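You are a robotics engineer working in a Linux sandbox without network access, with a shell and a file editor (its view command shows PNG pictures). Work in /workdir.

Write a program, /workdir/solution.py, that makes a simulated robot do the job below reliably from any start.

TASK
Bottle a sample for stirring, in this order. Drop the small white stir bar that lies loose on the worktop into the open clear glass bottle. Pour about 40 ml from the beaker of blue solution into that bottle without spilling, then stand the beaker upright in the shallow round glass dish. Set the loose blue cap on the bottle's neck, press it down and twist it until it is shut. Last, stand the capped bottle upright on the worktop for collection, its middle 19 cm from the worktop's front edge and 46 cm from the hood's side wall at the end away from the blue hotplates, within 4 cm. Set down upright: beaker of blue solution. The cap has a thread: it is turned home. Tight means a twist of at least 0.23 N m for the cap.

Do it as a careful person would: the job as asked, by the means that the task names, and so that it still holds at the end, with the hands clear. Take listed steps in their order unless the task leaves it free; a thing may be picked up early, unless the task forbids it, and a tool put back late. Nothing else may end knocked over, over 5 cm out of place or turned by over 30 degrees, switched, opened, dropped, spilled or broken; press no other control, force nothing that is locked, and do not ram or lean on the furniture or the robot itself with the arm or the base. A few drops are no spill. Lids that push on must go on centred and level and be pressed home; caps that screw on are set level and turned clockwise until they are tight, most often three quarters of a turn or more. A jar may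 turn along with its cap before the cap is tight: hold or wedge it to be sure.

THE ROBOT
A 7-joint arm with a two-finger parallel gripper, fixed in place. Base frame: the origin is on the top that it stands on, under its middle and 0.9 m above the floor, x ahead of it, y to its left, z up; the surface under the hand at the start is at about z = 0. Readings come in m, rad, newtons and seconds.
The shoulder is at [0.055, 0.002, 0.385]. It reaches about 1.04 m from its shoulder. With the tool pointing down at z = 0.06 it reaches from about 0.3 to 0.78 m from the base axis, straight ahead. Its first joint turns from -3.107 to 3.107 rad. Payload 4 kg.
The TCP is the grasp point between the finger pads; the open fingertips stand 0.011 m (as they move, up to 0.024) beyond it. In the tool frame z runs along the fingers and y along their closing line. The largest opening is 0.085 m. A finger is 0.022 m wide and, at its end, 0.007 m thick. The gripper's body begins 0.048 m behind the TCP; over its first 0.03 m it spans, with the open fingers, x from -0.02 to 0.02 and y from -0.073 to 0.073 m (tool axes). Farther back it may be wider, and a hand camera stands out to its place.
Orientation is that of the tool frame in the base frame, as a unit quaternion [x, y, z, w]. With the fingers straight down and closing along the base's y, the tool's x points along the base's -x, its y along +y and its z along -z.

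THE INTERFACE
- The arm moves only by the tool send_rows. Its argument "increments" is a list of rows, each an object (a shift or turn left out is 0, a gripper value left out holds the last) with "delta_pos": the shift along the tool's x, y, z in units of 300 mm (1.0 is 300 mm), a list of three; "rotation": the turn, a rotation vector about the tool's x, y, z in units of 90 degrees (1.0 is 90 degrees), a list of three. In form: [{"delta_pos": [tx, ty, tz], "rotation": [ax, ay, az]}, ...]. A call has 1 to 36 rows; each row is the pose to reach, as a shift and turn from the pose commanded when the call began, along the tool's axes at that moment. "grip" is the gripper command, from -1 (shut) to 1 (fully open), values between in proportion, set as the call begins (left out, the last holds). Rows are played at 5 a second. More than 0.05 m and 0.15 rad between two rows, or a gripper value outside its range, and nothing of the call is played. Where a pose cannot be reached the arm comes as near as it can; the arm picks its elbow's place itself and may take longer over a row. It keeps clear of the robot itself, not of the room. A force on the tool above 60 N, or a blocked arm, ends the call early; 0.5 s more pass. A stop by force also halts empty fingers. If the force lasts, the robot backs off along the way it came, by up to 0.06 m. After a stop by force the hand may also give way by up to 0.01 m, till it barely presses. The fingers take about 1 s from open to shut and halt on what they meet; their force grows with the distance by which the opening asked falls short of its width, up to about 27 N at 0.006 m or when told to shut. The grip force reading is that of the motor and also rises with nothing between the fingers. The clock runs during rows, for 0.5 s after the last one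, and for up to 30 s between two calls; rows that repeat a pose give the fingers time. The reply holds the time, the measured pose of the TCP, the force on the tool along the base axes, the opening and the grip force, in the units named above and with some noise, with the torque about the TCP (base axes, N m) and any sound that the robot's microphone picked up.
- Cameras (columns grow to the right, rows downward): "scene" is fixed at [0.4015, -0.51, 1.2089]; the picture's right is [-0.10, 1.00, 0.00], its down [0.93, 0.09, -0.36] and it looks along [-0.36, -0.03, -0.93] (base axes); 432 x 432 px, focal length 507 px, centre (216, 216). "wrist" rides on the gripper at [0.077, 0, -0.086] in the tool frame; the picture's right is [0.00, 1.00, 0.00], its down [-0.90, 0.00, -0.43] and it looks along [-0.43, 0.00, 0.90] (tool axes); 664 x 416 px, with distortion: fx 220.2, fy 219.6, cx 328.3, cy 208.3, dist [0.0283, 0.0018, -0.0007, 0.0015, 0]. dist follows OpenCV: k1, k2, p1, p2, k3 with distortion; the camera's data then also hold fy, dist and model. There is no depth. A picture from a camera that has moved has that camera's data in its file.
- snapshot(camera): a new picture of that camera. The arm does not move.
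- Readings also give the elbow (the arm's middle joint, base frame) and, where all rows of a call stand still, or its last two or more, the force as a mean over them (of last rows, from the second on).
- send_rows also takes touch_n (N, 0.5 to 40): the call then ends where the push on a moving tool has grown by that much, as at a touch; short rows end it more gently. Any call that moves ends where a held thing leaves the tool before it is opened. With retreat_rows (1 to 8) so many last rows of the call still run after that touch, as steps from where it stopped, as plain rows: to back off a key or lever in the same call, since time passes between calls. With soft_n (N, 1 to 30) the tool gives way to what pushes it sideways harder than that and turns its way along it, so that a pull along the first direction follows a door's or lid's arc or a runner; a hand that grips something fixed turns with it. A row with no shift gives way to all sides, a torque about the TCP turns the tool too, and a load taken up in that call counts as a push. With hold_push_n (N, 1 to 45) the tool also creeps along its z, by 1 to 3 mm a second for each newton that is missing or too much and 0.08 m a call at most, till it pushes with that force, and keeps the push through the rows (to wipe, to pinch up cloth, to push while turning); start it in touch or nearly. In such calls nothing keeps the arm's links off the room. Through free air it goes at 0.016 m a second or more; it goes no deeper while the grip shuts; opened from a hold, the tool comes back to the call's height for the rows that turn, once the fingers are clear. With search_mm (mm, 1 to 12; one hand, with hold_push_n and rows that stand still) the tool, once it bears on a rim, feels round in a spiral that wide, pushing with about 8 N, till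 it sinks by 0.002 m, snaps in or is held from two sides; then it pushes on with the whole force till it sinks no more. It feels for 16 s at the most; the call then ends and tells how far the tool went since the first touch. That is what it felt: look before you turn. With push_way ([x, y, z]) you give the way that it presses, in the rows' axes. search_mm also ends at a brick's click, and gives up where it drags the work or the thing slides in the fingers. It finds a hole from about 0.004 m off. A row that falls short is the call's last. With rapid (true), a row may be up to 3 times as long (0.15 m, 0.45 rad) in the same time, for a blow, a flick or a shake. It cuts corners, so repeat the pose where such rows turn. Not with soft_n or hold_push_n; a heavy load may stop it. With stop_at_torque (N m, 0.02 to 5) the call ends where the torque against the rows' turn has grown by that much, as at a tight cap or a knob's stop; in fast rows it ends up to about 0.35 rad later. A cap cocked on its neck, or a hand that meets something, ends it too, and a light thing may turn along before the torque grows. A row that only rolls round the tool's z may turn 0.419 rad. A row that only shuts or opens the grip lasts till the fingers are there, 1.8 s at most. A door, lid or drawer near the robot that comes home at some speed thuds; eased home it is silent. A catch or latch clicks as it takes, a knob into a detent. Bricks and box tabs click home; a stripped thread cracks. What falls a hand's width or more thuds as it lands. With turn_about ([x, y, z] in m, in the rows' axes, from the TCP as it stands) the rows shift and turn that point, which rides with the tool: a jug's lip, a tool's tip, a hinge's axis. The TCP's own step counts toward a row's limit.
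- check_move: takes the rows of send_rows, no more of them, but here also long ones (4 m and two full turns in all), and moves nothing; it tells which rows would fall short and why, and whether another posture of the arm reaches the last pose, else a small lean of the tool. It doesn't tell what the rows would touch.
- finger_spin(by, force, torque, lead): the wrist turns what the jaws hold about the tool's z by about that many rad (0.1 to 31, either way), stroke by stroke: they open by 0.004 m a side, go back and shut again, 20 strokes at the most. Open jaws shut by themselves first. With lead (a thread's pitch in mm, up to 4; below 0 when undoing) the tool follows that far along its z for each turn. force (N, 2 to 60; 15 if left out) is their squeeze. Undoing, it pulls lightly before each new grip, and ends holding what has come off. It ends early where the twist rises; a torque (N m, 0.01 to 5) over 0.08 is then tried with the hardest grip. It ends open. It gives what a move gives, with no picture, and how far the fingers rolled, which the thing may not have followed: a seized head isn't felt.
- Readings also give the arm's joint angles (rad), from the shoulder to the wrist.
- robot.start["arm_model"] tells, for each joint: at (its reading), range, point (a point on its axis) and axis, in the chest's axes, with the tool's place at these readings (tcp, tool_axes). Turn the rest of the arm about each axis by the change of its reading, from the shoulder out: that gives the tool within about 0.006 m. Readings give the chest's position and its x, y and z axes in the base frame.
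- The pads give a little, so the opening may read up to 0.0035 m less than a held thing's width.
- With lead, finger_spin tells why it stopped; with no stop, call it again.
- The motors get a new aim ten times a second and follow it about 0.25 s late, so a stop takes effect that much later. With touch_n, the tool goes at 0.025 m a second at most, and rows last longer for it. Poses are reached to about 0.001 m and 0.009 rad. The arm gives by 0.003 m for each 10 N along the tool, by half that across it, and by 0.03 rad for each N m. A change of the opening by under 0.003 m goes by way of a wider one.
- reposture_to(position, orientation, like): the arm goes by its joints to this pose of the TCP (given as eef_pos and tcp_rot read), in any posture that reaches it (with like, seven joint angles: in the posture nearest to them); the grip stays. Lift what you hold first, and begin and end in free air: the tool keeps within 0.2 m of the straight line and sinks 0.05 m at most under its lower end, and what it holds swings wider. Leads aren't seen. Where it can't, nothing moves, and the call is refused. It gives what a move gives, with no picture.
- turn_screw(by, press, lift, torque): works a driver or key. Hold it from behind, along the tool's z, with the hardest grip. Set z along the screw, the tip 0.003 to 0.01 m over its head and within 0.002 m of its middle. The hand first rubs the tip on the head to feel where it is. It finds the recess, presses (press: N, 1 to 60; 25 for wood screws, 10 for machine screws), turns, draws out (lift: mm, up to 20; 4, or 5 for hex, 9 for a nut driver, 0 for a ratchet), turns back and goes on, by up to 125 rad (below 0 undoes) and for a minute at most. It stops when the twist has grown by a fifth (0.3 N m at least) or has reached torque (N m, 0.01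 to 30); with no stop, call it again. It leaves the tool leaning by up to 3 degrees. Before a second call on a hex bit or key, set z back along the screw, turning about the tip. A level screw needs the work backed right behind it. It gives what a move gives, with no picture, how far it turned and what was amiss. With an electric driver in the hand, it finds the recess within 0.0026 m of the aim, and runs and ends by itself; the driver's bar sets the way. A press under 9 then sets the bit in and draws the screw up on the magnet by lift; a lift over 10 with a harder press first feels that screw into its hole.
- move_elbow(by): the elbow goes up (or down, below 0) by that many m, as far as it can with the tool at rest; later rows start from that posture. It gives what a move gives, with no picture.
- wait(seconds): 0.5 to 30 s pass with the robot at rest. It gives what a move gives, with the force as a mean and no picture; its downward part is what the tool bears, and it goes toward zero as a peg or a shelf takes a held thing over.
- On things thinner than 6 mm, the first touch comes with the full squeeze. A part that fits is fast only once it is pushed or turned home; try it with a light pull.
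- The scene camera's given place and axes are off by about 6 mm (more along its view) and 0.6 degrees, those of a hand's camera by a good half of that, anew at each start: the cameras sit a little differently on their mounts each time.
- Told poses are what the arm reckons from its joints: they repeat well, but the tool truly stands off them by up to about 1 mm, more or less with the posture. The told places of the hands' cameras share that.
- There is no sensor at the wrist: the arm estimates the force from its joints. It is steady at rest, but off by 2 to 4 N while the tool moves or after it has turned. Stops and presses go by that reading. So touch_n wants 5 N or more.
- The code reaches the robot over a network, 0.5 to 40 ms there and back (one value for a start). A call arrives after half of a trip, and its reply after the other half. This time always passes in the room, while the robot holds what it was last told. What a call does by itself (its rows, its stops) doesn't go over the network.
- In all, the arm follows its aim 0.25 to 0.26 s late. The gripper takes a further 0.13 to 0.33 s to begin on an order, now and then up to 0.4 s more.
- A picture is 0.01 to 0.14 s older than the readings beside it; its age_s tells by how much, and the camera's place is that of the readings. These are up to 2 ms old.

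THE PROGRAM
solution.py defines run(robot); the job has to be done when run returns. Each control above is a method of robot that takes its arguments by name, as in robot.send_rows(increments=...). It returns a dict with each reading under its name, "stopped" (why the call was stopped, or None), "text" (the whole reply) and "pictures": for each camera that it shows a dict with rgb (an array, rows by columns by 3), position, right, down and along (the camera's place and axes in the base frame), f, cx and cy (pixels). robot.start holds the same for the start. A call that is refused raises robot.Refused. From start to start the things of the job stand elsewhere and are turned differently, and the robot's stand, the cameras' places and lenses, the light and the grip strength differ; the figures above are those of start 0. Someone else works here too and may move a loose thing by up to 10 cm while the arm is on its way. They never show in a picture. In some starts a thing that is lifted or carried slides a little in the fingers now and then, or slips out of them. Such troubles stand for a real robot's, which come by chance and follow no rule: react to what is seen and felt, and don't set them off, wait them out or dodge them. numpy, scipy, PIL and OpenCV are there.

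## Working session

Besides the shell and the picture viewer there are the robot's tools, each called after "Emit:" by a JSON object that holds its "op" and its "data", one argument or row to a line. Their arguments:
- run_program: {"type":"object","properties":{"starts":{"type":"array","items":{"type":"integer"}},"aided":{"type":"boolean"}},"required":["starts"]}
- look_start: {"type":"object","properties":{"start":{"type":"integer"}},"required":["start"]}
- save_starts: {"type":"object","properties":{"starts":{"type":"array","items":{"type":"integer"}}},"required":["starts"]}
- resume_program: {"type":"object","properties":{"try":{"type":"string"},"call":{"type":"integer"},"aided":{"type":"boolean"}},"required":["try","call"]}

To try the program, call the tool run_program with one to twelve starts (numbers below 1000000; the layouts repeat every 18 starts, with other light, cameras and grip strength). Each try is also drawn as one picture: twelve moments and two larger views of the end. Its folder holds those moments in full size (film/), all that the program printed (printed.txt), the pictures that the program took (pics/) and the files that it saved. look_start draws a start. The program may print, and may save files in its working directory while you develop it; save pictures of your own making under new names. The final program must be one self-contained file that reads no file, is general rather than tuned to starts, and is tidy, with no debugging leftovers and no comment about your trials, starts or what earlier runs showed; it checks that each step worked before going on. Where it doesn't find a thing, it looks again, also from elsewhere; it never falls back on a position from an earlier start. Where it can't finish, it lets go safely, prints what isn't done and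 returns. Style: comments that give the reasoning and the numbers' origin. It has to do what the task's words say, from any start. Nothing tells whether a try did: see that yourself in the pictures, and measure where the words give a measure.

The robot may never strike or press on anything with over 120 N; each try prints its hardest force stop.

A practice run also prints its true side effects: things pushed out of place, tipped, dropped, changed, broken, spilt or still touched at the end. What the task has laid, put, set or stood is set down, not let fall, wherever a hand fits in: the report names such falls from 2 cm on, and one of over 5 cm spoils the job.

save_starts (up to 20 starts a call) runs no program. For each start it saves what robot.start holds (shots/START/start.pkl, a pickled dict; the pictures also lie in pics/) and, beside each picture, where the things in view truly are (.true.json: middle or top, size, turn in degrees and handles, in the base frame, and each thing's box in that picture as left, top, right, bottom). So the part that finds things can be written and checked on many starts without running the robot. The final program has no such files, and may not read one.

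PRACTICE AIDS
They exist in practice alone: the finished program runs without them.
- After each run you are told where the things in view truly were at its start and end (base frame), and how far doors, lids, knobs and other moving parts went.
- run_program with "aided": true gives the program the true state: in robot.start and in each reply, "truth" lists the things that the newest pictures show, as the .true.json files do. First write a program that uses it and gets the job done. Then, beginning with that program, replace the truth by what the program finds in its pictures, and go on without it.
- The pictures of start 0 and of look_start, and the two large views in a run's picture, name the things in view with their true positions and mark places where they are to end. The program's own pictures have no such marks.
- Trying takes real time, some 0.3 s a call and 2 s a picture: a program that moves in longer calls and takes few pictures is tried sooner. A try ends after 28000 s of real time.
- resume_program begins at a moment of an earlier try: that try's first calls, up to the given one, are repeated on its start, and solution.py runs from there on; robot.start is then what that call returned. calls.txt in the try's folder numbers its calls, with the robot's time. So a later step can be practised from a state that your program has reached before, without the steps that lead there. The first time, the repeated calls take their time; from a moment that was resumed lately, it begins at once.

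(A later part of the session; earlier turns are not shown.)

```bash
cd /workdir && cat src/p4_hand.py
```

```text
# ---------------------------------------------------------------- finding, taking and setting down

# At this TCP height the beaker, which hangs 45 mm lower, passes over bottle and flask.
HOVER = 0.215
AREA = (-0.15, 0.27, 0.15, 1.04)

# Camera place, azimuth and lean (degrees) of pictures that show each part of the worktop from three sides or more.
SURVEY = [((0.0, 0.42, 0.35), 90, 15), ((0.13, 0.36, 0.36), 20, 20), ((-0.06, 0.52, 0.34), 30, 20),
          ((0.16, 0.58, 0.36), 40, 20), ((0.0, 0.72, 0.34), 70, 25), ((0.03, 0.8, 0.33), 100, 40),
          ((0.2, 0.76, 0.35), 90, 35), ((0.24, 0.66, 0.37), 130, 30), ((0.1, 0.62, 0.33), 150, 30),
          ((0.25, 0.48, 0.38), 165, 15), ((0.23, 0.3, 0.38), 160, 12), ((0.1, 0.42, 0.33), 180, 25)]

# The opening that each thing gives in the fingers, and the opening to come down over it with.
WIDTH = {'bar': 0.010, 'beaker': 0.055, 'cap': 0.046, 'capped': 0.046}
OPENING = {'bar': 0.03, 'beaker': 0.085, 'cap': 0.066, 'capped': 0.066}

# A thing in the hand and its pose in the tool frame.
Hold = namedtuple('Hold', 'name pose')
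# One way to do a step: its poses, the first and last in free air; the things that it is meant to come
# close to; how much margin (m) it has to gain to be preferred to the usual way; and the hold after it.
Move = namedtuple('Move', 'poses skip cost hold azimuth')


def camera_at(position, axes):
    return np.array(position) - axes @ CAMERA, axes


def facing(point, axes):
    """The pose at hover height that shows a point 14 degrees off the tool's z, just clear of fingers and load."""
    ray = axes @ [-0.24, 0, 0.97]
    return camera_at(point + ray * (HOVER + (axes @ CAMERA)[2] - point[2]) / ray[2], axes)


def holding_at(hold, position, axes):
    """The tool pose that puts the held thing's own frame there."""
    return compose((position, axes), inverse(hold.pose))


def standing(hold, place, floor, azimuth):
    return holding_at(hold, at(place, floor), turn(UP * azimuth))


def stand_move(hold, place, floor, azimuth, skip, cost):
    pose = standing(hold, place, floor, azimuth)
    return Move([raised(pose, HOVER), pose, raised(pose, HOVER)], skip, cost, None, azimuth)


def load_of(hold):
    return outline(hold.name) @ hold.pose[1].T + hold.pose[0] if hold else NOTHING


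class Worker:
    """Keeps track of where the things stand, and picks them up and sets them down."""

    def __init__(self, robot):
        # The hood frame has x toward the hood's back and y along it, away from the robot. The stand
        # faces one way or the other; the scene camera hangs in front of the sash.
        side = -np.sign(robot.start['pictures']['scene']['position'][0])
        self.robot, self.frame = robot, np.diag([side, side, 1.0])
        self.room = Room(self.frame)
        self.arm = Arm(robot, self.frame, self.room)
        self.places, self.angles = self.room.places, {}
        self.mount = np.zeros(6)
        self.capped_top = LOOSE_TOP
        self.hold = self.taken_from = self.goal = None

    def look(self):
        picture = self.robot.snapshot(camera='wrist')['pictures']['wrist']
        return View(picture, self.frame, self.mount, self.arm.pose, self.arm.gap, load_of(self.hold))

    def sightings(self, view, name, area):
        """Without those on other glassware, whose rims and gleams can look alike."""
        clutter = self.room.clutter
        return [s for s in sightings(view, name, area, self.capped_top)
                if clutter is None or clutter.query(at(s.centre, 0.015))[0] > 0.004]

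    def sight(self, view, name, within=0.006):
        """The sighting of a thing at its known place, or None."""
        place = self.places[name]
        near = [s for s in self.sightings(view, name, around(place, 0.07)) if apart(s.centre, place) < within]
        return max(near, key=lambda s: s.score, default=None)

    def settle(self, name, group):
        """Takes a thing's place, and the way its length or its spout points, from agreeing sightings."""
        weights = np.array([s.score / np.sum((s.centre - s.view.camera()[0]) ** 2) for s in group]) ** 2
        self.places[name] = np.average([s.centre for s in group], 0, weights)
        if name == 'bar':
            self.angles[name] = np.angle(weights @ [np.exp(2j * s.angle) for s in group]) / 2
        if name == 'beaker':
            self.angles[name] = ROUND[np.argmax(weights @ [spout_evidence(s) for s in group])]

    def survey(self, names, shift):
        """Goes over the worktop with an empty hand and finds the things named; returns the pictures.
        A later round is shifted, so that what a gleam or a finger hid comes into view."""
        self.places.clear()
        views = []
        for position, azimuth, lean in SURVEY:
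            if self.arm.travel(camera_at(position + shift, tool_axes(rad(azimuth), rad(lean)))):
                views.append(self.look())

        def group(name, area):
            found = [s for view in views for s in self.sightings(view, name, area)]
            return agreeing(found, views, 0.012 if name in RINGS else 0.007)

        rings = [(name, found) for name in names if name in RINGS and (found := group(name, AREA))]
        if len(rings) == len(RINGS):
            calibrate(self.mount, rings)
        areas = {name: around(found[0].centre, 0.075) for name, found in rings}
        for name in names:
            if found := group(name, areas.get(name, AREA)):
                self.settle(name, found)
        return views

    def measure_room(self, views):
        """Finds the edges that the task measures from, and the other things on the worktop."""
        front = front_edge(views)
        wall = side_wall(views, front) if front else None
        if not wall:
            raise Trouble("the worktop's front edge or the side wall was not seen")
        self.room.front, self.room.wall = front, wall
        self.room.clutter = cKDTree(clutter_points(views, self.places, front))
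        self.goal = np.array([front + 0.19, wall - 0.46, 0.0])

    def seek(self, name):
        """Looks for a thing from several places round where it was: it may have been moved by 10 cm."""
        place, views, found, group = self.places[name], [], [], []
        self.carry(raised(self.arm.aim, max(HOVER, self.arm.aim[0][2])))
        for dx, dy in ((0, 0), (0, 1), (1, 0), (0, -1), (-1, 0), (1, 1), (1, -1), (-1, -1), (-1, 1)):
            pose = shifted(facing(place + 0.07 * np.array([dx, dy, 0]), self.arm.aim[1]), UP * 0.02)
            if len(group) < 3 and self.is_clear(pose):
                self.carry(pose)
                views.append(self.look())
                found += self.sightings(views[-1], name, around(place, 0.17))
                group = agreeing(found, views, 0.007)
        if not group:
            raise Trouble(f'the {name} is not where it was')
        self.settle(name, group)

    def undisturbed(self, target):
        """Looks whether all stands as the plan has it, and refines the target's place. What seems
        gone or shows up elsewhere is sought. False if something has moved."""
        pose, before = self.arm.aim, dict(self.places)
        view = self.look()
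        for name, place in before.items():
            found = self.sightings(view, name, around(place, 0.15))
            near = [s for s in found if apart(s.centre, place) < 0.006]
            if near and name == target:
                self.places[name] = max(near, key=lambda s: s.score).centre
            elif not near:
                in_plain_view = (name in ('bottle', 'beaker') and apart(place, view.camera()[0]) < 0.12
                                 and view.sees(circle(place, [0.035])).all())
                if name == target or in_plain_view or any(s.score > 0.75 for s in found):
                    self.seek(name)
        if any(apart(self.places[name], place) > 0.006 for name, place in before.items()):
            return False
        if self.arm.aim is not pose:
            self.carry(pose)
        return True

    def is_clear(self, pose):
        rows = line(self.arm.aim, pose)
        return min(self.arm.rate(self.arm.q[None], rows)[0][0],
                   self.room.hand(rows, self.arm.gap, (), load_of(self.hold))) >= LEAST_MARGIN

    def plan(self, *stages):
        """Picks one move of each stage so that arm, hand and load keep clear all the way; a stage lists
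        its moves for a given hold. An empty hand may begin in any posture, a load goes by straight rows.
        Returns the first move and all rows, or None."""
        arm = self.arm
        best, best_merit = None, -1.0

        def extend(moves, rows, q, margins, hold):
            nonlocal best, best_merit
            cost = sum(move.cost for move in moves)
            if len(moves) == len(stages):
                margin = margins.max() if self.hold else min(margins.max(), arm.route(rows[0], rows[1:])[0])
                if margin >= LEAST_MARGIN and margin - cost > best_merit:
                    best, best_merit = (moves[0], rows), margin - cost
                return
            for move in sorted(stages[len(moves)](hold), key=lambda m: m.cost):
                needed = max(LEAST_MARGIN, best_merit + cost + move.cost + 0.001)
                if needed > margins.max():
                    return
                name, load = (hold or move.hold).name, load_of(hold)
                way = [move.poses[0]]
                if hold:
                    last = rows[-1] if rows else arm.aim
                    way = polyline([last, raised(last, max(last[0][2], way[0][0][2])), way[0]], 0.04, 0.2)
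                own = polyline(move.poses, 0.04, 0.2)
                # Places are known to 2 mm, so the hand needs 6 mm less margin than the arm's rough outline.
                clear = 0.006 + self.room.hand(own, OPENING[name], move.skip + (name,), load)
                if clear < needed or 0.006 + self.room.hand(way, WIDTH[name], (name,), load) < needed:
                    continue
                start = arm.kin.postures(way[0]) if q is None else q
                if len(start):
                    rated, end = arm.rate(start, way + own)
                    rated = np.minimum(np.minimum(rated, margins), clear)
                    if rated.max() >= needed:
                        extend(moves + [move], rows + way + own, end[rated >= needed], rated[rated >= needed], move.hold)

        extend([], [], arm.q[None] if self.hold else None, np.array([GOOD_MARGIN]), self.hold)
        return best

    def grasp(self, name, tool, angle, cost, azimuth=0.0):
        """The move that takes a thing with the tool in this pose; its own x then points along angle."""
        hold = Hold(name, compose(inverse(tool), (at(self.places[name], 0), turn(UP * angle))))
        return Move([raised(tool, HOVER), tool, raised(tool, HOVER)], (), cost, hold, azimuth)

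    def has_hold(self):
        return self.hold is not None and abs(self.arm.gap - WIDTH[self.hold.name]) < 0.005

    def carry(self, *poses, step=0.02):
        """Goes straight through the poses, and checks that nothing was met and the load is still there."""
        stopped = self.arm.play(polyline((self.arm.aim,) + poses, step, 0.1) + [poses[-1]])
        if stopped:
            raise Trouble(f'the arm was stopped: {stopped}')
        if self.hold and not self.has_hold():
            raise Trouble(f'the {self.hold.name} has left the fingers')

    def take(self, name, *stages):
        """Grips a thing by a move of the first stage from which the later stages can follow, and returns
        that move; None if there is no clear way. It looks from above, and once more just over the thing."""
        arm = self.arm
        for attempt in range(5):
            plan = self.plan(*stages)
            if not plan:
                return None
            move, rows = plan
            planned = self.places[name]
            if not arm.travel(rows[0], rows[1:]):
                raise Trouble(f'there is no safe way over the {name}')
            arm.grip(OPENING[name])
            if not self.undisturbed(name):
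                continue
            self.carry(shifted(move.poses[1], at(self.places[name] - planned, 0.06)))
            if sighting := self.sight(self.look(), name):
                self.places[name] = sighting.centre
            elif attempt < 2:
                self.seek(name)
                continue
            pose = shifted(move.poses[1], at(self.places[name] - planned, 0))
            if self.feel_down(pose, 10) > 0.003:
                raise Trouble(f'the fingers met something on the way down to the {name}')
            arm.grip(0)
            self.hold, self.taken_from = move.hold, self.places.pop(name)
            if not self.has_hold():
                raise Trouble(f'the fingers shut to {arm.gap * 1000:.0f} mm, which is not the {name}')
            return move
        raise Trouble(f'the {name} did not stay in one place')

    def bring(self, target, *stages):
        """Carries the load to the first pose of a move of the first stage, from where the target is
        in view, and returns that move."""
        for _ in range(4):
            plan = self.plan(*stages)
            if not plan:
                raise Trouble(f'there is no clear way to the {target} with the {self.hold.name}')
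            self.carry(plan[0].poses[0])
            if self.undisturbed(target):
                return plan[0]
        raise Trouble(f'the {target} did not stay in one place')

    def feel_down(self, pose, newtons, beyond=0.0):
        """Goes down to a pose, or so far beyond, until the hand bears on something; returns how high over
        the pose that is. The force reading wanders in motion, so an early stop counts only if it repeats."""
        arm, last = self.arm, np.inf
        end = shifted(pose, -UP * beyond)
        for _ in range(6):
            stopped = arm.play(line(arm.aim, end, 0.002 if beyond else 0.005) + [end], touch_n=newtons)
            height = arm.pose[0][2] - pose[0][2]
            if not stopped or height < 0.002 or abs(height - last) < 0.0015:
                break
            last = height
            arm.go(at(pose[0], arm.pose[0][2] + 0.003), pose[1])
        return height

    def lower(self, pose):
        """Brings the load down until it bears; the last 25 mm go by touch, in case it has slid in the fingers."""
        self.carry(raised(pose, max(self.arm.aim[0][2], pose[0][2] + 0.012)))
        self.carry(raised(pose, min(self.arm.aim[0][2], pose[0][2] + 0.025)))
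        height = self.feel_down(pose, 6, 0.012)
        if not self.has_hold():
            raise Trouble(f'the {self.hold.name} has left the fingers')
        return height

    def release(self):
        """Lets go of the load where it stands and rises."""
        name, (position, axes) = self.hold.name, compose(self.arm.pose, self.hold.pose)
        self.arm.grip(OPENING[name])
        self.places[name], self.angles[name] = at(position, self.taken_from[2]), azimuth_of(axes[:, 0])
        self.hold = None
        self.carry(raised(self.arm.aim, HOVER))

    def free_places(self, name, near, count):
        """Places on the flat of the worktop, 5 cm apart and nearest first, where a thing has 18 mm of room all round."""
        points = grid(self.room.front + 0.1, self.room.front + 0.3, 0.36, self.room.wall - 0.2, 0.01, 0.015)
        points = np.vstack([at(near, 0.01), points.reshape(-1, 3)])
        points = points[self.room.loose(points, (name,)) > BODIES[name][0][0] + 0.018]
        places = []
        for point in sorted(points, key=lambda p: apart(p, near)):
            if all(apart(point, place) > 0.05 for place in places):
                places.append(point)
        return places[:count]

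    def standings(self, hold, place, floor, skip=(), cost=0.0):
        """Moves that stand the load on a place from above, turned any way."""
        for azimuth in rad(np.arange(0, 360, 30)):
            swing = abs(wrap(azimuth - azimuth_of(self.arm.aim[1] @ hold.pose[1][:, 0])))
            yield stand_move(hold, place, floor, azimuth, skip, cost + 0.0005 * swing)

    def empty_hand(self):
        """Stands what is still in the fingers on a free place, and rises."""
        self.arm.aim = self.arm.pose
        if self.has_hold():
            name = self.hold.name
            if compose(self.arm.pose, self.hold.pose)[0][2] > 0.02:
                self.carry(raised(self.arm.aim, HOVER))
                plan = self.plan(lambda hold: [
                    move for i, place in enumerate(self.free_places(name, self.taken_from, 6))
                    for move in self.standings(hold, place, 0, cost=0.001 * i)])
                if not plan:
                    raise Trouble(f'there is no free place for the {name}')
                self.carry(plan[0].poses[0])
                self.lower(plan[0].poses[1])
            else:
                self.feel_down(shifted(self.arm.aim, -UP * compose(self.arm.pose, self.hold.pose)[0][2]), 6, 0.012)
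            self.release()
        self.hold = None
        self.carry(raised(self.arm.aim, max(HOVER, self.arm.aim[0][2])))
        self.arm.grip(0.085)
```

```bash
cd /workdir && cat src/p5_job.py
```

```text
# ---------------------------------------------------------------- the job

DOSE, TIGHT = 40, 0.23
AZIMUTHS = rad(np.arange(0, 360, 20))


class Job(Worker):
    def __init__(self, robot):
        super().__init__(robot)
        self.bar_let_go = self.bar_in = self.cap_on = self.cap_tight = False
        self.full, self.poured, self.thread_travel = None, 0.0, 0.0

    def find_things(self, shift):
        """Surveys the worktop, and takes from it how the last step has ended."""
        places, names = self.places, ['beaker', 'dish', 'bottle', 'cap']
        views = self.survey(names + ['bar'] * (not self.bar_in) + ['capped'] * self.cap_on, shift)
        if 'capped' in places:
            names = ['beaker', 'dish', 'capped']
        elif 'bottle' in places and 'cap' in places:
            self.cap_on = False
        # A bar that was let go in the mouth and lies nowhere on the worktop is in the bottle.
        if self.bar_let_go and 'bottle' in places and apart(places.get('bar', places['bottle']), places['bottle']) < 0.035:
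            self.bar_in = True
        self.bar_let_go = False
        names += ['bar'] * (not self.bar_in)
        for name in set(places) - set(names):
            del places[name]
        if missing := [name for name in names if name not in places]:
            raise Trouble('not found: ' + ', '.join(missing))
        if self.goal is None:
            self.measure_room(views)

    # The stir bar

    def bar_grasps(self, _):
        """The fingertips stop 2 mm over the worktop and take the bar by one half, so that the other
        can dip into the mouth. A bar taken a little askew swings into line as they shut."""
        for angle in self.angles['bar'] + np.array([0, np.pi]):
            for skew in (0, -12, 12, -24, 24):
                for lean in (0, -12, 12, -24):
                    azimuth, axes = angle + rad(skew), tool_axes(angle + rad(skew), rad(lean))
                    z = 0.002 + finger_tip(0.01) * np.cos(rad(lean)) + 0.011 * abs(np.sin(rad(lean)))
                    middle = self.places['bar'] + heading(azimuth) * 0.008 * (1 + lean / 24)
                    tool = at(middle - axes[:, 2] * 0.021, z), axes
                    yield self.grasp('bar', tool, azimuth, 0.00015 * abs(skew) + 0.00012 * abs(lean))

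    def bar_over_mouth(self, hold, azimuth):
        """The bar points down into the mouth at 60 degrees, with the fingertips 5 mm over the rim."""
        axes = turn(UP * azimuth) @ turn([0, -rad(60), 0])
        pose = holding_at(hold, self.places['bottle'] + 0.0015 * heading(azimuth) - axes[:, 2] * BAR_RADIUS, axes)
        lowest = (pose[1] @ [-0.011, 0, finger_tip(0.022)])[2]
        return raised(pose, RINGS['bottle'].top + 0.005 - lowest)

    def bar_drops(self, hold):
        for azimuth in AZIMUTHS:
            pose = self.bar_over_mouth(hold, azimuth)
            over = raised(pose, HOVER)
            yield Move([facing(self.places['bottle'], pose[1]), over, pose, over], ('bottle',), 0, None, azimuth)

    def drop_bar(self):
        if not self.take('bar', self.bar_grasps, self.bar_drops):
            raise Trouble('there is no clear way to the bar')
        self.carry(raised(self.arm.aim, HOVER))
        move = self.bring('bottle', self.bar_drops)
        pose = self.bar_over_mouth(self.hold, move.azimuth)
        self.carry(raised(pose, HOVER), shifted(pose, UP * 0.02))
        if self.feel_down(pose, 10) > 0.003 or not self.has_hold():
            raise Trouble('the bar did not reach the mouth')
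        self.arm.grip(0.022)
        self.hold = None
        self.carry(raised(pose, HOVER))
        self.arm.grip(0.085)
        self.bar_let_go = True
        self.bar_in = self.bar_shows_in_bottle(move.azimuth)
        if not self.bar_in:
            raise Trouble('the bar does not show in the bottle')

    def bar_shows_in_bottle(self, azimuth):
        """Looks through the glass from beside the neck. Gleams shift from view to view, the bar does not."""
        bottle, views, found = self.places['bottle'], [], []
        for swing, off in ((0, 0.08), (25, 0.1), (-25, 0.1), (0, 0.12), (15, 0.06), (-15, 0.06)):
            over = at(bottle - off * heading(azimuth + rad(swing)), 0.325)
            pose = camera_at(over, tool_axes(azimuth, rad(40)))
            if self.is_clear(pose):
                self.carry(pose)
                views.append(self.look())
                found += [s for s in bar_sightings(views[-1], around(bottle, 0.03), 0.07) if apart(s.centre, bottle) < 0.028]
                if agreeing(found, views, 0.005):
                    return bool(self.sight(views[-1], 'bottle'))
        return False

    # The beaker

    def leaning_grasp(self, place, azimuth):
        """Leaning 45 degrees toward the spout, the hand is as far from level before the pour as after it."""
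        return at(place, 0.045), tool_axes(azimuth, rad(45))

    def pouring_grasps(self, _):
        spout = self.angles['beaker']
        for skew in (0, -15, 15, -30, 30):
            yield self.grasp('beaker', self.leaning_grasp(self.places['beaker'], spout + rad(skew)), spout,
                             0.00015 * abs(skew))

    def upright_grasps(self, _):
        """With the spout clear of the fingers: from straight above, or leaning where that is out of reach."""
        spout = self.angles['beaker']
        for skew in rad([0, 180, -25, 25, 155, 205, -50, 50, 130, 230]):
            for lean in (0, 20, 40):
                tool = at(self.places['beaker'], 0.055 - 0.0002 * lean), tool_axes(spout + skew, rad(lean))
                yield self.grasp('beaker', tool, spout, 0.001 * abs(np.sin(skew)) + 0.00003 * lean)

    def pouring_stands(self):
        """Places and spout directions, near the beaker, that leave the leaning hand room and easy reach."""
        start = self.places['beaker']
        for place in self.free_places('beaker', np.array([start[0], np.clip(start[1], 0.55, 0.75)]), 14):
            for i, azimuth in enumerate(rad([120, 150, 90, 60, 180, 30])):
                grasp = self.leaning_grasp(place, azimuth)
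                if (place[1] > 0.54 and abs(wrap(azimuth - self.angles['beaker'])) > rad(20)
                        and self.room.hand(line(raised(grasp, HOVER), grasp, 0.05), 0.085, ('beaker',)) > 0.015):
                    yield 0.015 * apart(place, start) + 0.0005 * i, place, azimuth

    def turn_beaker(self):
        """Stands the beaker so that it can be taken for pouring."""
        stands = list(self.pouring_stands())

        def turnings(hold):
            return [stand_move(hold, place, 0, azimuth, (), cost) for cost, place, azimuth in stands]

        if not self.take('beaker', self.upright_grasps, turnings):
            raise Trouble('there is no clear way to the beaker')
        self.carry(shifted(self.arm.aim, UP * 0.012))
        plan = self.plan(turnings)
        if not plan:
            raise Trouble('there is no free place to turn the beaker')
        self.move_over(plan[0].poses[1])
        self.lower(plan[0].poses[1])
        self.release()

    def move_over(self, pose):
        """Carries the load over a pose: 12 mm over the worktop where the way is free, else over everything."""
        low = shifted(pose, UP * 0.012)
        if self.arm.aim[0][2] < low[0][2] + 0.01 and self.is_clear(low):
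            self.carry(low, step=0.012)
        else:
            self.carry(raised(self.arm.aim, HOVER), raised(pose, HOVER))

    def pouring(self, hold, azimuth, tilt):
        """The tool pose for a tilt of the beaker. The lip stays 3 mm short of the mouth's middle,
        as low over it as the beaker's wall allows."""
        axes = turn(UP * azimuth) @ turn([0, tilt, 0])
        height = 0.136 + np.interp(tilt, rad([0, 30, 40, 50, 70]), [0.11, 0.07, 0.024, 0.014, 0.008])
        return holding_at(hold, at(self.places['bottle'], height) - 0.003 * heading(azimuth) - axes @ LIP, axes)

    def pours(self, hold):
        for azimuth in AZIMUTHS:
            poses = [self.pouring(hold, azimuth, tilt) for tilt in rad([0, 30, 45, 74, 45, 30, 0])]
            yield Move([facing(self.places['bottle'], poses[0][1])] + poses, ('bottle',), 0, hold, azimuth)

    def dish_moves(self, hold):
        for move in self.standings(hold, self.places['dish'], 0.003, ('dish',)):
            yield move._replace(poses=[facing(self.places['dish'], move.poses[0][1])] + move.poses)

    def follow_rim(self):
        """Corrects the hold by where the beaker's rim shows; returns the picture, the rim's centre and its bulge."""
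        view = self.look()
        view.open[:] = 1
        base, axes = compose(self.arm.pose, self.hold.pose)
        rim, bulge = held_rim(view, base + axes[:, 2] * LIP[2], axes)
        if (np.abs(bulge) < 0.0008).mean() < 0.45:
            raise Trouble("the beaker's rim does not show where the hand should hold it")
        self.hold = Hold('beaker', compose(inverse(self.arm.pose), (rim - axes[:, 2] * LIP[2], axes)))
        return view, rim, bulge

    def gauge(self):
        """Lets the solution settle, and measures how the upright beaker sits in the hand; returns the ml in it."""
        self.robot.wait(seconds=1.5)
        view, rim, bulge = self.follow_rim()
        surface = held_surface(view, rim)
        if surface is None:
            raise Trouble('the level in the beaker cannot be read')
        axes = compose(self.arm.pose, self.hold.pose)[1]
        bulge = ndimage.gaussian_filter1d(np.clip(bulge, -0.0005, 0.004), 2, mode='wrap')
        bulge[np.cos(ROUND) < 0.7] = 0
        peak = np.maximum(bulge - 0.5 * bulge.max(), 0)
        if bulge.max() > 0.001:
            axes = axes @ turn(UP * (peak @ wrap(ROUND)) / peak.sum())
        depth = np.linalg.norm(rim - surface)
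        tipped = np.cross(axes[:, 2], (rim - surface) / depth)
        if np.linalg.norm(tipped) > rad(1.5):
            axes = turn(tipped) @ axes
        self.hold = Hold('beaker', compose(inverse(self.arm.pose), (rim - axes[:, 2] * LIP[2], axes)))
        return 1e6 * np.pi * BORE ** 2 * (DEPTH - depth)

    def pour_once(self, keep):
        """Tilts the beaker over the bottle until it holds keep ml; returns what it holds afterwards."""
        azimuth = self.bring('bottle', self.pours, self.dish_moves).azimuth

        def tilt_through(*tilts):
            self.carry(*[self.pouring(self.hold, azimuth, tilt) for tilt in tilts])

        tilt_through(0)
        volume = self.gauge()
        # Well before the solution reaches the lip, mouth and rim are both close under the camera.
        ready, end = tilt_that_keeps(volume) - rad(8), tilt_that_keeps(keep) + rad(0.4)
        tilt_through(*np.linspace(0, ready - rad(4), 9)[1:])
        view = self.look()
        mouth = fit_ring(view, self.places['bottle'], RINGS['bottle'], least=0.3)
        if mouth and mouth.score > 0.5 and apart(mouth.centre, self.places['bottle']) < 0.005:
            ray = (mouth.centre - view.camera()[0]) @ view.camera()[1]
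            self.places['bottle'] = view.onto(ray[None], UP * RINGS['bottle'].top)[0]
            self.follow_rim()
            tilt_through(ready)
            # A thin stream clings to the spout and dribbles, so the tilt is brisk both ways;
            # 2 s let the solution run down to the lip's level.
            there = np.linspace(ready, end, int(np.ceil((end - ready) / rad(6))) + 1)[1:]
            back = np.linspace(end, ready, int(np.ceil((end - ready) / rad(7.5))) + 1)[1:]
            if self.arm.play([self.pouring(self.hold, azimuth, tilt) for tilt in [*there, *[end] * 10, *back]]):
                tilt_through(ready)
        tilt_through(*np.linspace(ready, 0, 9)[1:])
        return self.gauge()

    def pour(self):
        if not self.take('beaker', self.pouring_grasps, self.pours, self.dish_moves):
            self.turn_beaker()
            if not self.take('beaker', self.pouring_grasps, self.pours, self.dish_moves):
                raise Trouble('the beaker cannot be taken for pouring')
        self.carry(raised(self.arm.aim, HOVER))
        volume = self.gauge()
        self.full = self.full or volume
        for _ in range(4):
            self.poured = self.full - volume
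            if self.poured > DOSE - 6:
                return
            volume = self.pour_once(self.full - DOSE)
        raise Trouble(f'only {self.poured:.0f} ml are poured')

    def beaker_in_dish(self):
        return not self.hold and apart(self.places['beaker'], self.places['dish']) < 0.013

    def stand_beaker(self):
        if not self.hold:
            if not self.take('beaker', self.upright_grasps, self.dish_moves):
                raise Trouble('there is no clear way from the beaker to the dish')
            self.carry(raised(self.arm.aim, HOVER))
        move = self.bring('dish', self.dish_moves)
        self.follow_rim()
        if self.lower(standing(self.hold, self.places['dish'], 0.003, move.azimuth)) > 0.007:
            self.carry(raised(self.arm.aim, HOVER))
            raise Trouble("the beaker bears on something higher than the dish's floor")
        self.release()
        self.undisturbed('beaker')
        self.undisturbed('dish')
        if not self.beaker_in_dish():
            raise Trouble('the beaker does not stand in the dish')

    # The cap

    def cap_grasps(self, _):
        """The pads cover the cap's whole height. Close to the bottle the hand may lean away from it."""
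        for azimuth in rad(np.arange(0, 360, 30)):
            for lean in (0, -10, 10):
                axes = tool_axes(azimuth, rad(lean))
                tool = at(self.places['cap'] - axes[:, 2] * 0.012, 0.026 + 0.0001 * abs(lean)), axes
                yield self.grasp('cap', tool, azimuth, 0.0004 * abs(lean))

    def cap_moves(self, hold):
        """Loose on the neck, the cap's lower edge is 0.12 m high."""
        for move in self.standings(hold, self.places['bottle'], 0.12, ('bottle',)):
            yield move._replace(poses=[facing(self.places['bottle'], move.poses[0][1])] + move.poses)

    def set_cap(self):
        if not self.take('cap', self.cap_grasps, self.cap_moves):
            raise Trouble('there is no clear way to the cap')
        self.carry(raised(self.arm.aim, HOVER))
        move = self.bring('bottle', self.cap_moves)
        pose = standing(self.hold, self.places['bottle'], 0.12, move.azimuth)
        # A cap that has caught on the rim stops 16 mm high.
        if self.lower(pose) > 0.009:
            self.arm.play([self.arm.aim] * 5, hold_push_n=10, search_mm=4)
            if self.arm.pose[0][2] - pose[0][2] > 0.012:
                self.carry(raised(pose, HOVER))
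                raise Trouble('the cap does not go down over the neck')
        self.release()
        del self.places['cap']
        self.places['capped'] = at(self.places.pop('bottle'), LOOSE_TOP)
        self.cap_on = True

    def neck_grasp(self, azimuth, cost=0.0):
        """The fingertips end level with the cap's lower edge, 15 mm over the bottle's shoulder."""
        return self.grasp('capped', (at(self.places['capped'], 0.144), tool_axes(azimuth)), azimuth, cost, azimuth)

    def strokes(self, _):
        for span, cost in ((170, 0), (120, 0.004), (80, 0.008)):
            for azimuth in AZIMUTHS:
                move = self.neck_grasp(azimuth, cost)
                turned = [(move.poses[1][0], tool_axes(azimuth - rad(span) * k)) for k in (0.5, 1)]
                yield move._replace(poses=move.poses[:2] + turned + [raised(turned[1], HOVER)], azimuth=rad(span))

    def stroke(self, span, push):
        """Turns the gripped cap clockwise under a push and lets go; returns how far it sank and the last twist."""
        arm = self.arm
        arm.play([arm.aim] * 8, hold_push_n=push)
        start, axes = arm.aim
        # The push bends the arm outward, which would drag the bottle: the hand gives way by 0.8 mm a newton.
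        eased = start + 0.0008 * at(arm.force, 0)
        turns = [(eased, axes @ turn(UP * angle)) for angle in (0.4, span)]
        arm.play(polyline([arm.aim] + turns), hold_push_n=push)
        end, twist = arm.pose[0], arm.reply['torque'][2]
        # The torque reading has an offset that changes with the posture; the open hand tells it.
        arm.grip(OPENING['capped'])
        twist -= arm.reply['torque'][2]
        self.hold, self.places['capped'] = None, at(end, self.capped_top)
        # The push leaves the commanded pose up to 21 mm under the hand.
        arm.go(arm.aim[0] + UP * 0.028)
        arm.aim = arm.pose
        return start[2] - end[2], twist

    def tighten(self):
        """Turns the cap while pressing the bottle onto the worktop, whose friction holds it against a twist of
        about 0.011 N m for each newton. The pads begin to slide when the push reaches 0.95 of the grip force.
        The cap is tight when the thread has drawn it down and two strokes in a row end against that friction."""
        arm = self.arm
        move = self.take('capped', self.strokes)
        if not move:
            raise Trouble('there is no room to turn the cap')
        span, axes = move.azimuth, move.poses[1][1]
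        push, twists = np.clip(0.87 * arm.reply['finger_force'], 23, 29), [0.0]
        for _ in range(int(rad(1400) / span)):
            sunk, twist = self.stroke(span, push)
            print(f'stroke push {push:.0f} sunk {1000 * sunk:.2f} twist {twist:.2f}')
            self.thread_travel += sunk
            self.capped_top = max(HOME_TOP, LOOSE_TOP - self.thread_travel)
            twists.append(twist)
            if min(twists[-2:]) > 0.15 and self.thread_travel > 0.002:
                if max(twists[-2:]) > TIGHT + 0.02:
                    self.cap_tight = True
                    self.carry(raised(arm.aim, HOVER))
                    return
                push += 2
            arm.go(at(self.places['capped'], 0.152), axes, swing=0.14)
            self.feel_down((at(self.places['capped'], 0.143), axes), 10)
            arm.grip(0)
            self.hold = move.hold
            if not self.has_hold():
                raise Trouble('the fingers did not find the cap again')
        raise Trouble('the cap does not come tight')

    # The bottle

    def deliveries(self, hold):
        """The place asked for; if something stands close by, one up to 25 mm off it."""
        for off, angle in [(0, 0)] + [(0.025, angle) for angle in rad(np.arange(0, 360, 60))]:
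            place = self.goal + off * heading(angle)
            for move in self.standings(hold, place, 0, cost=0.3 * off):
                yield move._replace(poses=[shifted(move.poses[1], UP * 0.012), move.poses[1], move.poses[2]])

    def bottle_grasps(self, _):
        for azimuth in rad(np.arange(0, 360, 30)):
            move = self.neck_grasp(azimuth)
            yield move._replace(poses=move.poses[:2] + [shifted(move.poses[1], UP * 0.012)])

    def bottle_delivered(self):
        return 'capped' in self.places and apart(self.places['capped'], self.goal) < 0.03

    def deliver(self):
        if not self.take('capped', self.bottle_grasps, self.deliveries):
            raise Trouble('there is no clear way for the bottle')
        self.carry(shifted(self.arm.aim, UP * 0.012))
        plan = self.plan(self.deliveries)
        if not plan:
            raise Trouble('there is no clear way for the bottle')
        self.move_over(plan[0].poses[1])
        self.lower(plan[0].poses[1])
        self.release()
        self.undisturbed('capped')
        if not self.bottle_delivered():
            raise Trouble('the bottle does not stand at its place')

    def steps(self):
        """What is left to do, in order."""
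        known = all(name in self.places for name in ('beaker', 'dish'))
        steps = [(self.bar_in, 'drop the stir bar into the bottle', self.drop_bar),
                 (self.poured > DOSE - 6, f'pour {DOSE} ml into the bottle', self.pour),
                 (known and self.beaker_in_dish(), 'stand the beaker in the dish', self.stand_beaker),
                 (self.cap_on, 'set the cap on the bottle', self.set_cap),
                 (self.cap_tight, 'tighten the cap', self.tighten),
                 (self.bottle_delivered(), 'stand the bottle at its place', self.deliver)]
        return [(text, step) for done, text, step in steps if not done]


def run(robot):
    job = Job(robot)
    try:
        for attempt in range(8):
            try:
                job.find_things(0.03 * heading(2.4 * attempt) * (attempt > 0))
                while steps := job.steps():
                    print(f'Next: {steps[0][0]}.')
                    steps[0][1]()
                break
            except Trouble as trouble:
                print(f'Trouble: {trouble}.')
                job.empty_hand()
    except (Trouble, robot.Refused) as trouble:
        print(f'Stopped: {trouble}.')
    left = [text for text, _ in job.steps()]
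    print('Not done: ' + '; '.join(left) + '.' if left else f'Done, with {job.poured:.0f} ml poured.')
```

```bash
cd /workdir && cat dev/log.py dev/ed.py dev/dbg.py dev/off.py dev/vm.py; ls runs; tail -n 60 runs/019_start7/log.txt
```

```text
# ---- development logging
import pickle as _pk, time as _tm, traceback as _tb
_NAMES={'bottle':'sample bottle','beaker':'beaker of blue solution','dish':'glass dish','cap':'cap','bar':'long stir bar','capped':'cap'}
_SKIP=('clock','eef_pos','tcp_rot','contact_force','torque','finger_gap','finger_force','elbow','chest position','chest axes',"joints allow a turn about the tool's z of",'joint angles','mean force','truth')
_L=open('log.txt','w'); _S={'n':0,'truth':{},'t0':_tm.time()}
def _log(*a): print(*a,file=_L,flush=True)
_print=print
def print(*a,**k):
    _print(*a,**k)
    if 'file' not in k: _log('>>',*a)
_read=Arm.read
def _r(self,reply):
    _read(self,reply); _S['clock']=reply['clock']
    ex=[l[:200] for l in reply['text'].split('\n') if l.split(':')[0] not in _SKIP and l.strip()]
    R=self.pose[1]
    _log('  %.1f'%reply['clock'],np.round(self.pose[0],4).tolist(),'az%.0f l%.0f'%(np.degrees(azimuth_of(R[:,0])),np.degrees(np.arcsin(R[2,0]))),'gap',reply['finger_gap'],'ff',reply['finger_force'],'F',np.round(self.force,1).tolist(),'Tz',reply['torque'][2],*ex)
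    return reply
Arm.read=_r
def _look(self):
    o=self.robot.snapshot(camera='wrist'); _S['n']+=1
    _S['truth']={t['name']:t for t in o.get('truth',[])}
    args=(o['pictures']['wrist'],self.frame,self.mount,self.arm.pose,self.arm.gap,load_of(self.hold))
    _pk.dump((args,dict(self.places),tuple(self.hold) if self.hold else None,_S['truth']),open('v%03d.pkl'%_S['n'],'wb'))
    e=[]
    for k,p in self.places.items():
        t=_S['truth'].get(_NAMES[k])
        if t: e.append('%s%s'%(k,np.round(1000*(p-self.frame@t['centre'])[:2]).astype(int).tolist()))
    if self.hold and _NAMES[self.hold.name] in _S['truth']:
        t=_S['truth'][_NAMES[self.hold.name]]; b,R=compose(self.arm.pose,self.hold.pose); c=b+R[:,2]*{'bar':0.005,'cap':0.013,'beaker':0.038,'capped':0.129}[self.hold.name]
        e.append('HELD %s yaw %s/%.0f tilt %s/%.0f'%(np.round(1000*(c-self.frame@t['centre']),1).tolist(),t['yaw'],np.degrees(azimuth_of(self.frame@R[:,0])),t['tilt'],np.degrees(np.arccos(R[2,2]))))
    _log('LOOK',_S['n'],*e)
    return View(*args)
Worker.look=_look
def _wrap(cls,name,show=lambda r:''):
    f=getattr(cls,name)
    def g(self,*a,**k):
        t=_tm.process_time(); _log('CALL',name,[x for x in a if isinstance(x,(str,float,int))])
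        r=f(self,*a,**k); _log('END',name,show(r),'%.1fs'%(_tm.process_time()-t)); return r
    setattr(cls,name,g)
for _n in ('seek','take','bring','release','empty_hand'): _wrap(Worker,_n)
for _n in ('undisturbed','feel_down'): _wrap(Worker,_n,lambda r:r)
_wrap(Worker,'sight',lambda r:r and (np.round(r.centre,4).tolist(),round(r.score,2)))
_wrap(Worker,'plan',lambda r:r and 'cost %.4f'%r[0].cost)
_wrap(Job,'gauge',lambda r:round(r,1))
_ft=Job.find_things
def _f(self,*a):
    try: _ft(self,*a)
    finally: _log('FOUND',{k:np.round(v[:2],4).tolist() for k,v in self.places.items()},{k:round(np.degrees(v)) for k,v in self.angles.items()},'mount',np.round(self.mount*1000,1).tolist(),'goal',self.goal)
Job.find_things=_f
_run=run
def run(robot):
    try: _run(robot)
    except Exception: _log(_tb.format_exc()); raise
    _print('clock',_S['clock'],'looks',_S['n'],'real %.0f cpu %.0f'%(_tm.time()-_S['t0'],_tm.process_time()))
def sub(path, a, b):
    s=open(path).read(); assert s.count(a)==1,(path,a[:80],s.count(a)); open(path,'w').write(s.replace(a,b))
def between(path, a, b, new):
    s=open(path).read(); assert s.count(a)==1,(path,a,s.count(a)); i=s.index(a); j=s.index(b,i+1) if b else len(s); open(path,'w').write(s[:i]+new+s[j:])
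p0,p1,p2,p3,p4,p5=['/workdir/src/'+n for n in ('p0_head.py','p1_kin.py','p2_view.py','p3_find.py','p4_hand.py','p5_job.py')]

import os, sys, pickle, time
def find(o, name):
    for t in o.get('truth', []):
        if t['name'] == name: return t
SKIP=('clock','eef_pos','tcp_rot','contact_force','torque','finger_gap','finger_force','elbow','chest position','chest axes',"joints allow a turn about the tool's z of",'joint angles')
def st(a, tag):
    o=a.reply
    print(tag, o['clock'], np.round(a.pose[0],4), 'F', o['contact_force'], 'T', o['torque'], 'gap', o['finger_gap'], o['finger_force'], 'q', np.round(a.q,2), [l for l in o['text'].split('\n') if l.split(':')[0] not in SKIP])
def setup(robot):
    s = np.sign(robot.start['eef_pos'][1]); F = np.diag([s, s, 1.0])
    room = Room(F); return Arm(robot, F, room), room, F
def best_posture(a, pose, rows):
    q = a.kin.postures(pose); m, _ = a.rate(q, [pose]+rows)
    w = np.array([a.joint_way(a.q, x) for x in q])
    sc = np.minimum(np.minimum(m, w+0.01), 0.035) - 0.002*np.abs(q-a.q).sum(1)
    i = np.argmax(sc); print('posture', np.round(q[i],2), m[i], w[i], m.max()); assert m[i]>0.01 and w[i]>0; return q[i]
def resume(robot, n):
    st0=pickle.load(open('/workdir/shots/%d/start.pkl'%n,'rb')); now=robot.start
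    robot.start=dict(st0, **{k:v for k,v in now.items() if k not in('arm_model','chest axes','chest position')})
    s=np.sign(st0['eef_pos'][1]); F=np.diag([s,s,1.0]); room=Room(F); return Arm(robot,F,room), room, F
def snap(a, tag):
    o = a.robot.snapshot(camera='wrist'); a.last=o; pickle.dump((tag, o, a.reply), open('s_%s.pkl'%tag,'wb')); return o
def tr(a, *names):
    print('    ', [(t['name'][:6], t['centre'], t.get('yaw'), t.get('tilt')) for t in a.last.get('truth',[]) if t['name'] in names])
import sys,pickle,glob,time,json,os,types
import numpy as np, cv2
np.set_printoptions(precision=4,suppress=True,linewidth=160)
src=''.join(open(f).read() for f in sorted(glob.glob('/workdir/src/p*.py')))
exec(compile(src,'solution_all','exec'))
def mkview(o,rep,F,mount):
    tool=(F@np.array(rep['eef_pos']),F@Rotation.from_quat(rep['tcp_rot']).as_matrix())
    return View(o['pictures']['wrist'],F,mount,tool,rep['finger_gap'])
def load(path):
    start,out=pickle.load(open(path,'rb'));s=np.sign(start['eef_pos'][1]);F=np.diag([s,s,1.0]);mount=np.zeros(6)
    T={}
    for o in [start]+[o for o,r in out]:
        for t in o.get('truth',[]):
            if 'centre' in t: T[t['name']]=dict(t,centre=F@np.array(t['centre']),yaw=t.get('yaw',0)+(180 if s<0 else 0))
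    return [mkview(o,r,F,mount) for o,r in out],T,F,mount
def bgr(x): return np.clip(x[...,::-1]-8,0,255).astype(np.uint8)
def lv(run,n):
    args,places,hold,truth=pickle.load(open(f'/workdir/runs/{run}/v{n:03d}.pkl','rb')); return View(*args),places,(Hold(*hold) if hold else None),truth
# usage: vm.py cols scale crop|- run:n,n,n ...
exec(open('/workdir/dev/off.py').read())
cols,sc,crop=int(sys.argv[1]),float(sys.argv[2]),sys.argv[3]; ims=[]
for a in sys.argv[4:]:
    run,ns=a.split(':')
    for n in map(int,ns.split(',')):
        im=bgr(lv(run,n)[0].rgb)
        if crop!='-': x0,y0,x1,y1=map(int,crop.split(',')); im=im[y0:y1,x0:x1]
        im=cv2.resize(im,None,fx=sc,fy=sc,interpolation=cv2.INTER_CUBIC if sc>1 else cv2.INTER_AREA); cv2.putText(im,f'{run[:14]} {n}',(3,14),0,0.45,(0,0,255),1); ims.append(im)
while len(ims)%cols: ims.append(ims[0]*0)
cv2.imwrite('/workdir/view/a.png',np.vstack([np.hstack(ims[i:i+cols]) for i in range(0,len(ims),cols)]))
002_start0
003_start0
004_start0
005_start0
006_start6
007_start12
007_start14
007_start15
007_start3
007_start5
007_start7
008_start6
009_start6
010_start6
011_start6
012_start6
013_start6
014_start6
015_start6
016_start6
017_start1
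017_start16
017_start17
017_start3
017_start4
017_start9
018_start6
019_start0
019_start13
019_start17
019_start7
  269.4 [0.0326, 0.5609, 0.1343] az-70 l-1 gap 0.0655 ff 0.1 F [0.4, 0.5, 2.5] Tz -0.05
  270.3 [0.0324, 0.5586, 0.1497] az-70 l-0 gap 0.0655 ff 0.1 F [0.2, -1.3, 2.1] Tz 0.02
>> stroke push 23 sunk 5.90 twist 0.06
  275.4 [0.0331, 0.5608, 0.1517] az100 l-0 gap 0.0655 ff 0.1 F [2.1, 0.3, 1.3] Tz -0.01
CALL feel_down [10]
  276.5 [0.0329, 0.5607, 0.1426] az100 l-0 gap 0.0655 ff 0.1 F [-2.2, -1.0, -1.4] Tz 0.06
END feel_down -0.0003999999999999837 0.0s
  278.3 [0.0325, 0.5607, 0.1429] az100 l0 gap 0.0465 ff 22.5 F [-2.0, -0.5, -1.5] Tz 0.03
  280.4 [0.0326, 0.5635, 0.1429] az100 l1 gap 0.0465 ff 22.7 F [-1.1, -4.7, 18.9] Tz 0.06
  286.2 [0.0311, 0.5621, 0.1362] az-69 l-1 gap 0.0465 ff 22.3 F [-2.0, -1.2, 22.0] Tz 0.27
  287.7 [0.0306, 0.5621, 0.1363] az-69 l-1 gap 0.0665 ff 0.1 F [-1.6, -0.8, 1.2] Tz -0.01
  288.6 [0.0314, 0.5568, 0.1497] az-70 l-0 gap 0.0665 ff 0.0 F [-2.7, -0.3, 0.4] Tz -0.02
>> stroke push 23 sunk 6.70 twist 0.28
  293.7 [0.0315, 0.5624, 0.152] az100 l-0 gap 0.0665 ff 0.1 F [-0.8, -0.3, -0.6] Tz -0.02
CALL feel_down [10]
  294.8 [0.0311, 0.5627, 0.1429] az100 l-0 gap 0.066 ff 0.0 F [-1.1, 0.5, -0.6] Tz 0.15
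END feel_down -9.999999999998899e-05 0.0s
  296.6 [0.031, 0.5627, 0.1431] az100 l-0 gap 0.0467 ff 22.4 F [-0.9, 0.5, -0.6] Tz 0.15
  298.8 [0.0304, 0.5648, 0.1389] az100 l-0 gap 0.0467 ff 22.7 F [-0.5, -4.5, 18.4] Tz 0.19
  304.5 [0.0307, 0.565, 0.1279] az-70 l-1 gap 0.0465 ff 20.3 F [0.0, 0.6, 21.0] Tz 0.24
  306.2 [0.0303, 0.5652, 0.1279] az-70 l-1 gap 0.066 ff 0.0 F [-0.1, -1.0, 0.9] Tz 0.07
  307.1 [0.0308, 0.5595, 0.1416] az-70 l0 gap 0.066 ff 0.0 F [-0.4, -0.1, 0.3] Tz -0.09
>> stroke push 23 sunk 11.00 twist 0.17
  308.6 [0.0312, 0.5595, 0.2151] az-70 l0 gap 0.066 ff 0.1 F [-1.3, -0.6, 1.2] Tz 0.05
>> Next: stand the bottle at its place.
CALL take ['capped']
CALL plan []
END plan cost 0.0000 0.9s
  313.6 [0.0308, 0.5649, 0.2148] az0 l-0 gap 0.066 ff 0.1 F [-1.1, -1.0, 2.2] Tz 0.0
  314.5 [0.0307, 0.5648, 0.2145] az0 l-0 gap 0.066 ff 0.0 F [-1.2, -0.9, 2.1] Tz -0.02
  315.2 [0.0307, 0.5649, 0.2146] az0 l-0 gap 0.066 ff 0.0 F [-1.4, -0.9, 2.1] Tz -0.01
CALL undisturbed ['capped']
LOOK 37 dish[1, 0] beaker[1, -1] capped[2, -2]
END undisturbed True 0.4s
  316.5 [0.0292, 0.5675, 0.2035] az0 l-0 gap 0.066 ff 0.2 F [0.0, -1.1, 1.6] Tz 0.08
LOOK 38 dish[1, 0] beaker[1, -1] capped[1, 0]
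CALL sight ['capped']
END sight ([0.03, 0.5673, 0.143], np.float64(0.89)) 0.0s
CALL feel_down [10]
  319.9 [0.0302, 0.5673, 0.1438] az0 l-0 gap 0.066 ff 0.0 F [0.7, 1.2, -0.4] Tz -0.13
END feel_down -0.00019999999999997797 0.0s
  321.7 [0.0301, 0.5672, 0.144] az0 l-0 gap 0.0467 ff 22.5 F [0.4, 1.0, -0.6] Tz -0.15
END take  2.3s
  322.6 [0.0303, 0.5666, 0.1555] az0 l-0 gap 0.0467 ff 22.3 F [0.3, 0.3, -2.8] Tz -0.25
CALL plan []
END plan cost 0.0000 0.0s
  325.0 [0.0209, 0.6534, 0.156] az0 l-0 gap 0.0467 ff 22.0 F [0.8, 0.8, -2.8] Tz -0.15
  325.9 [0.0209, 0.6533, 0.1561] az0 l-0 gap 0.0467 ff 22.5 F [0.7, 0.7, -3.0] Tz -0.12
  326.8 [0.0209, 0.6533, 0.1561] az0 l-0 gap 0.0467 ff 22.6 F [0.6, 0.7, -3.1] Tz -0.14
CALL feel_down [6, 0.012]
  329.4 [0.021, 0.6539, 0.1441] az0 l-0 gap 0.0467 ff 22.8 F [-0.2, 0.8, -2.6] Tz -0.03 stopped in row 10: the force on the tool changed by as much as was asked; the commanded pose now lies on the row's line, as far along as the tool got
END feel_down 0.00010000000000001674 0.0s
CALL release []
  330.7 [0.021, 0.654, 0.1442] az0 l-0 gap 0.066 ff 0.0 F [-0.2, 0.7, -0.8] Tz -0.01
  332.2 [0.0208, 0.6535, 0.2151] az0 l-0 gap 0.066 ff 0.1 F [-1.3, 0.3, -0.6] Tz 0.02
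END release  0.0s
CALL undisturbed ['capped']
LOOK 39 dish[1, 0] beaker[1, -1] capped[2, -1]
END undisturbed True 0.4s
>> Done, with 42 ml poured.
```

```bash
cd /workdir && ls runs/019_start7 | head -20; sed -n 108,150p runs/019_start7/calls.txt | cut -c1-150; grep -n "stroke\|Next" runs/019_start7/log.txt; grep -n -B3 -A22 "Next: tighten" runs/019_start7/log.txt | cut -c1-200
```

```text
calls.txt
film
film.png
log.txt
pics
printed.txt
solution.py
v001.pkl
v002.pkl
v003.pkl
v004.pkl
v005.pkl
v006.pkl
v007.pkl
v008.pkl
v009.pkl
v010.pkl
v011.pkl
v012.pkl
v013.pkl
108 218.7 s send_rows
109 220.0 s send_rows
110 223.8 s send_rows
111 224.9 s send_rows
112 226.4 s send_rows
113 233.4 s reposture_to
114 234.3 s send_rows
115 235.0 s send_rows
116 235.1 s snapshot
117 236.3 s send_rows
118 236.3 s snapshot
119 239.7 s send_rows
120 241.3 s send_rows
121 243.4 s send_rows
122 249.2 s send_rows
123 250.9 s send_rows
124 251.8 s send_rows
125 256.9 s send_rows
126 258.0 s send_rows
127 259.8 s send_rows
128 261.9 s send_rows
129 267.6 s send_rows
130 269.4 s send_rows
131 270.3 s send_rows
132 275.4 s send_rows
133 276.5 s send_rows
134 278.3 s send_rows
135 280.4 s send_rows
136 286.2 s send_rows
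137 287.7 s send_rows
138 288.6 s send_rows
139 293.7 s send_rows
140 294.8 s send_rows
141 296.6 s send_rows
142 298.8 s send_rows
143 304.5 s send_rows
144 306.2 s send_rows
145 307.1 s send_rows
146 308.6 s send_rows
147 313.6 s reposture_to
148 314.5 s send_rows
149 315.2 s send_rows
150 315.2 s snapshot
31:>> Next: drop the stir bar into the bottle.
72:>> Next: pour 40 ml into the bottle.
151:>> Next: stand the beaker in the dish.
176:>> Next: set the cap on the bottle.
212:>> Next: tighten the cap.
235:>> stroke push 23 sunk 3.30 twist -0.04
245:>> stroke push 23 sunk 5.90 twist 0.06
255:>> stroke push 23 sunk 6.70 twist 0.28
265:>> stroke push 23 sunk 11.00 twist 0.17
267:>> Next: stand the bottle at its place.
209-  224.9 [0.0331, 0.5633, 0.1468] az60 l-0 gap 0.066 ff 0.1 F [-0.2, 0.7, -1.0] Tz 0.05
210-  226.4 [0.0335, 0.5629, 0.215] az60 l-0 gap 0.066 ff 0.1 F [-1.5, 0.9, 0.7] Tz 0.07
211-END release  0.0s
212:>> Next: tighten the cap.
213-CALL take ['capped']
214-CALL plan []
215-END plan cost 0.0000 3.3s
216-  233.4 [0.0322, 0.5631, 0.215] az100 l-0 gap 0.066 ff 0.1 F [-1.7, 0.4, -1.2] Tz 0.1
217-  234.3 [0.0323, 0.5631, 0.215] az100 l-0 gap 0.066 ff 0.0 F [-1.7, 0.2, -1.4] Tz 0.11
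218-  235.0 [0.0323, 0.5631, 0.2149] az100 l-0 gap 0.066 ff 0.0 F [-1.6, 0.2, -1.4] Tz 0.1
219-CALL undisturbed ['capped']
220-LOOK 35 dish[1, 0] beaker[1, -1] capped[0, 1]
221-END undisturbed True 0.3s
222-  236.3 [0.0321, 0.5624, 0.2044] az100 l-0 gap 0.066 ff 0.1 F [-1.2, 0.0, -0.5] Tz 0.16
223-LOOK 36 dish[1, 0] beaker[1, -1] capped[0, 1]
224-CALL sight ['capped']
225-END sight ([0.0323, 0.5626, 0.147], np.float64(0.88)) 0.0s
226-CALL feel_down [10]
227-  239.7 [0.0321, 0.5628, 0.1436] az100 l-0 gap 0.066 ff 0.0 F [0.2, -0.8, -0.7] Tz 0.09
228-END feel_down -0.0003999999999999837 0.0s
229-  241.3 [0.0324, 0.5628, 0.1436] az100 l-0 gap 0.0465 ff 22.3 F [0.4, -0.6, -0.7] Tz 0.06
230-END take  3.9s
231-  243.4 [0.032, 0.5645, 0.1438] az100 l0 gap 0.0465 ff 22.8 F [0.4, -5.7, 19.6] Tz -0.07
232-  249.2 [0.0326, 0.5616, 0.1405] az-70 l-1 gap 0.0465 ff 22.8 F [2.7, -3.5, 21.7] Tz -0.12
233-  250.9 [0.032, 0.562, 0.1407] az-70 l-0 gap 0.0665 ff 0.0 F [2.1, -0.6, 0.2] Tz -0.08
234-  251.8 [0.0326, 0.5584, 0.1543] az-70 l0 gap 0.0665 ff 0.1 F [2.3, -0.3, -0.3] Tz -0.16
```

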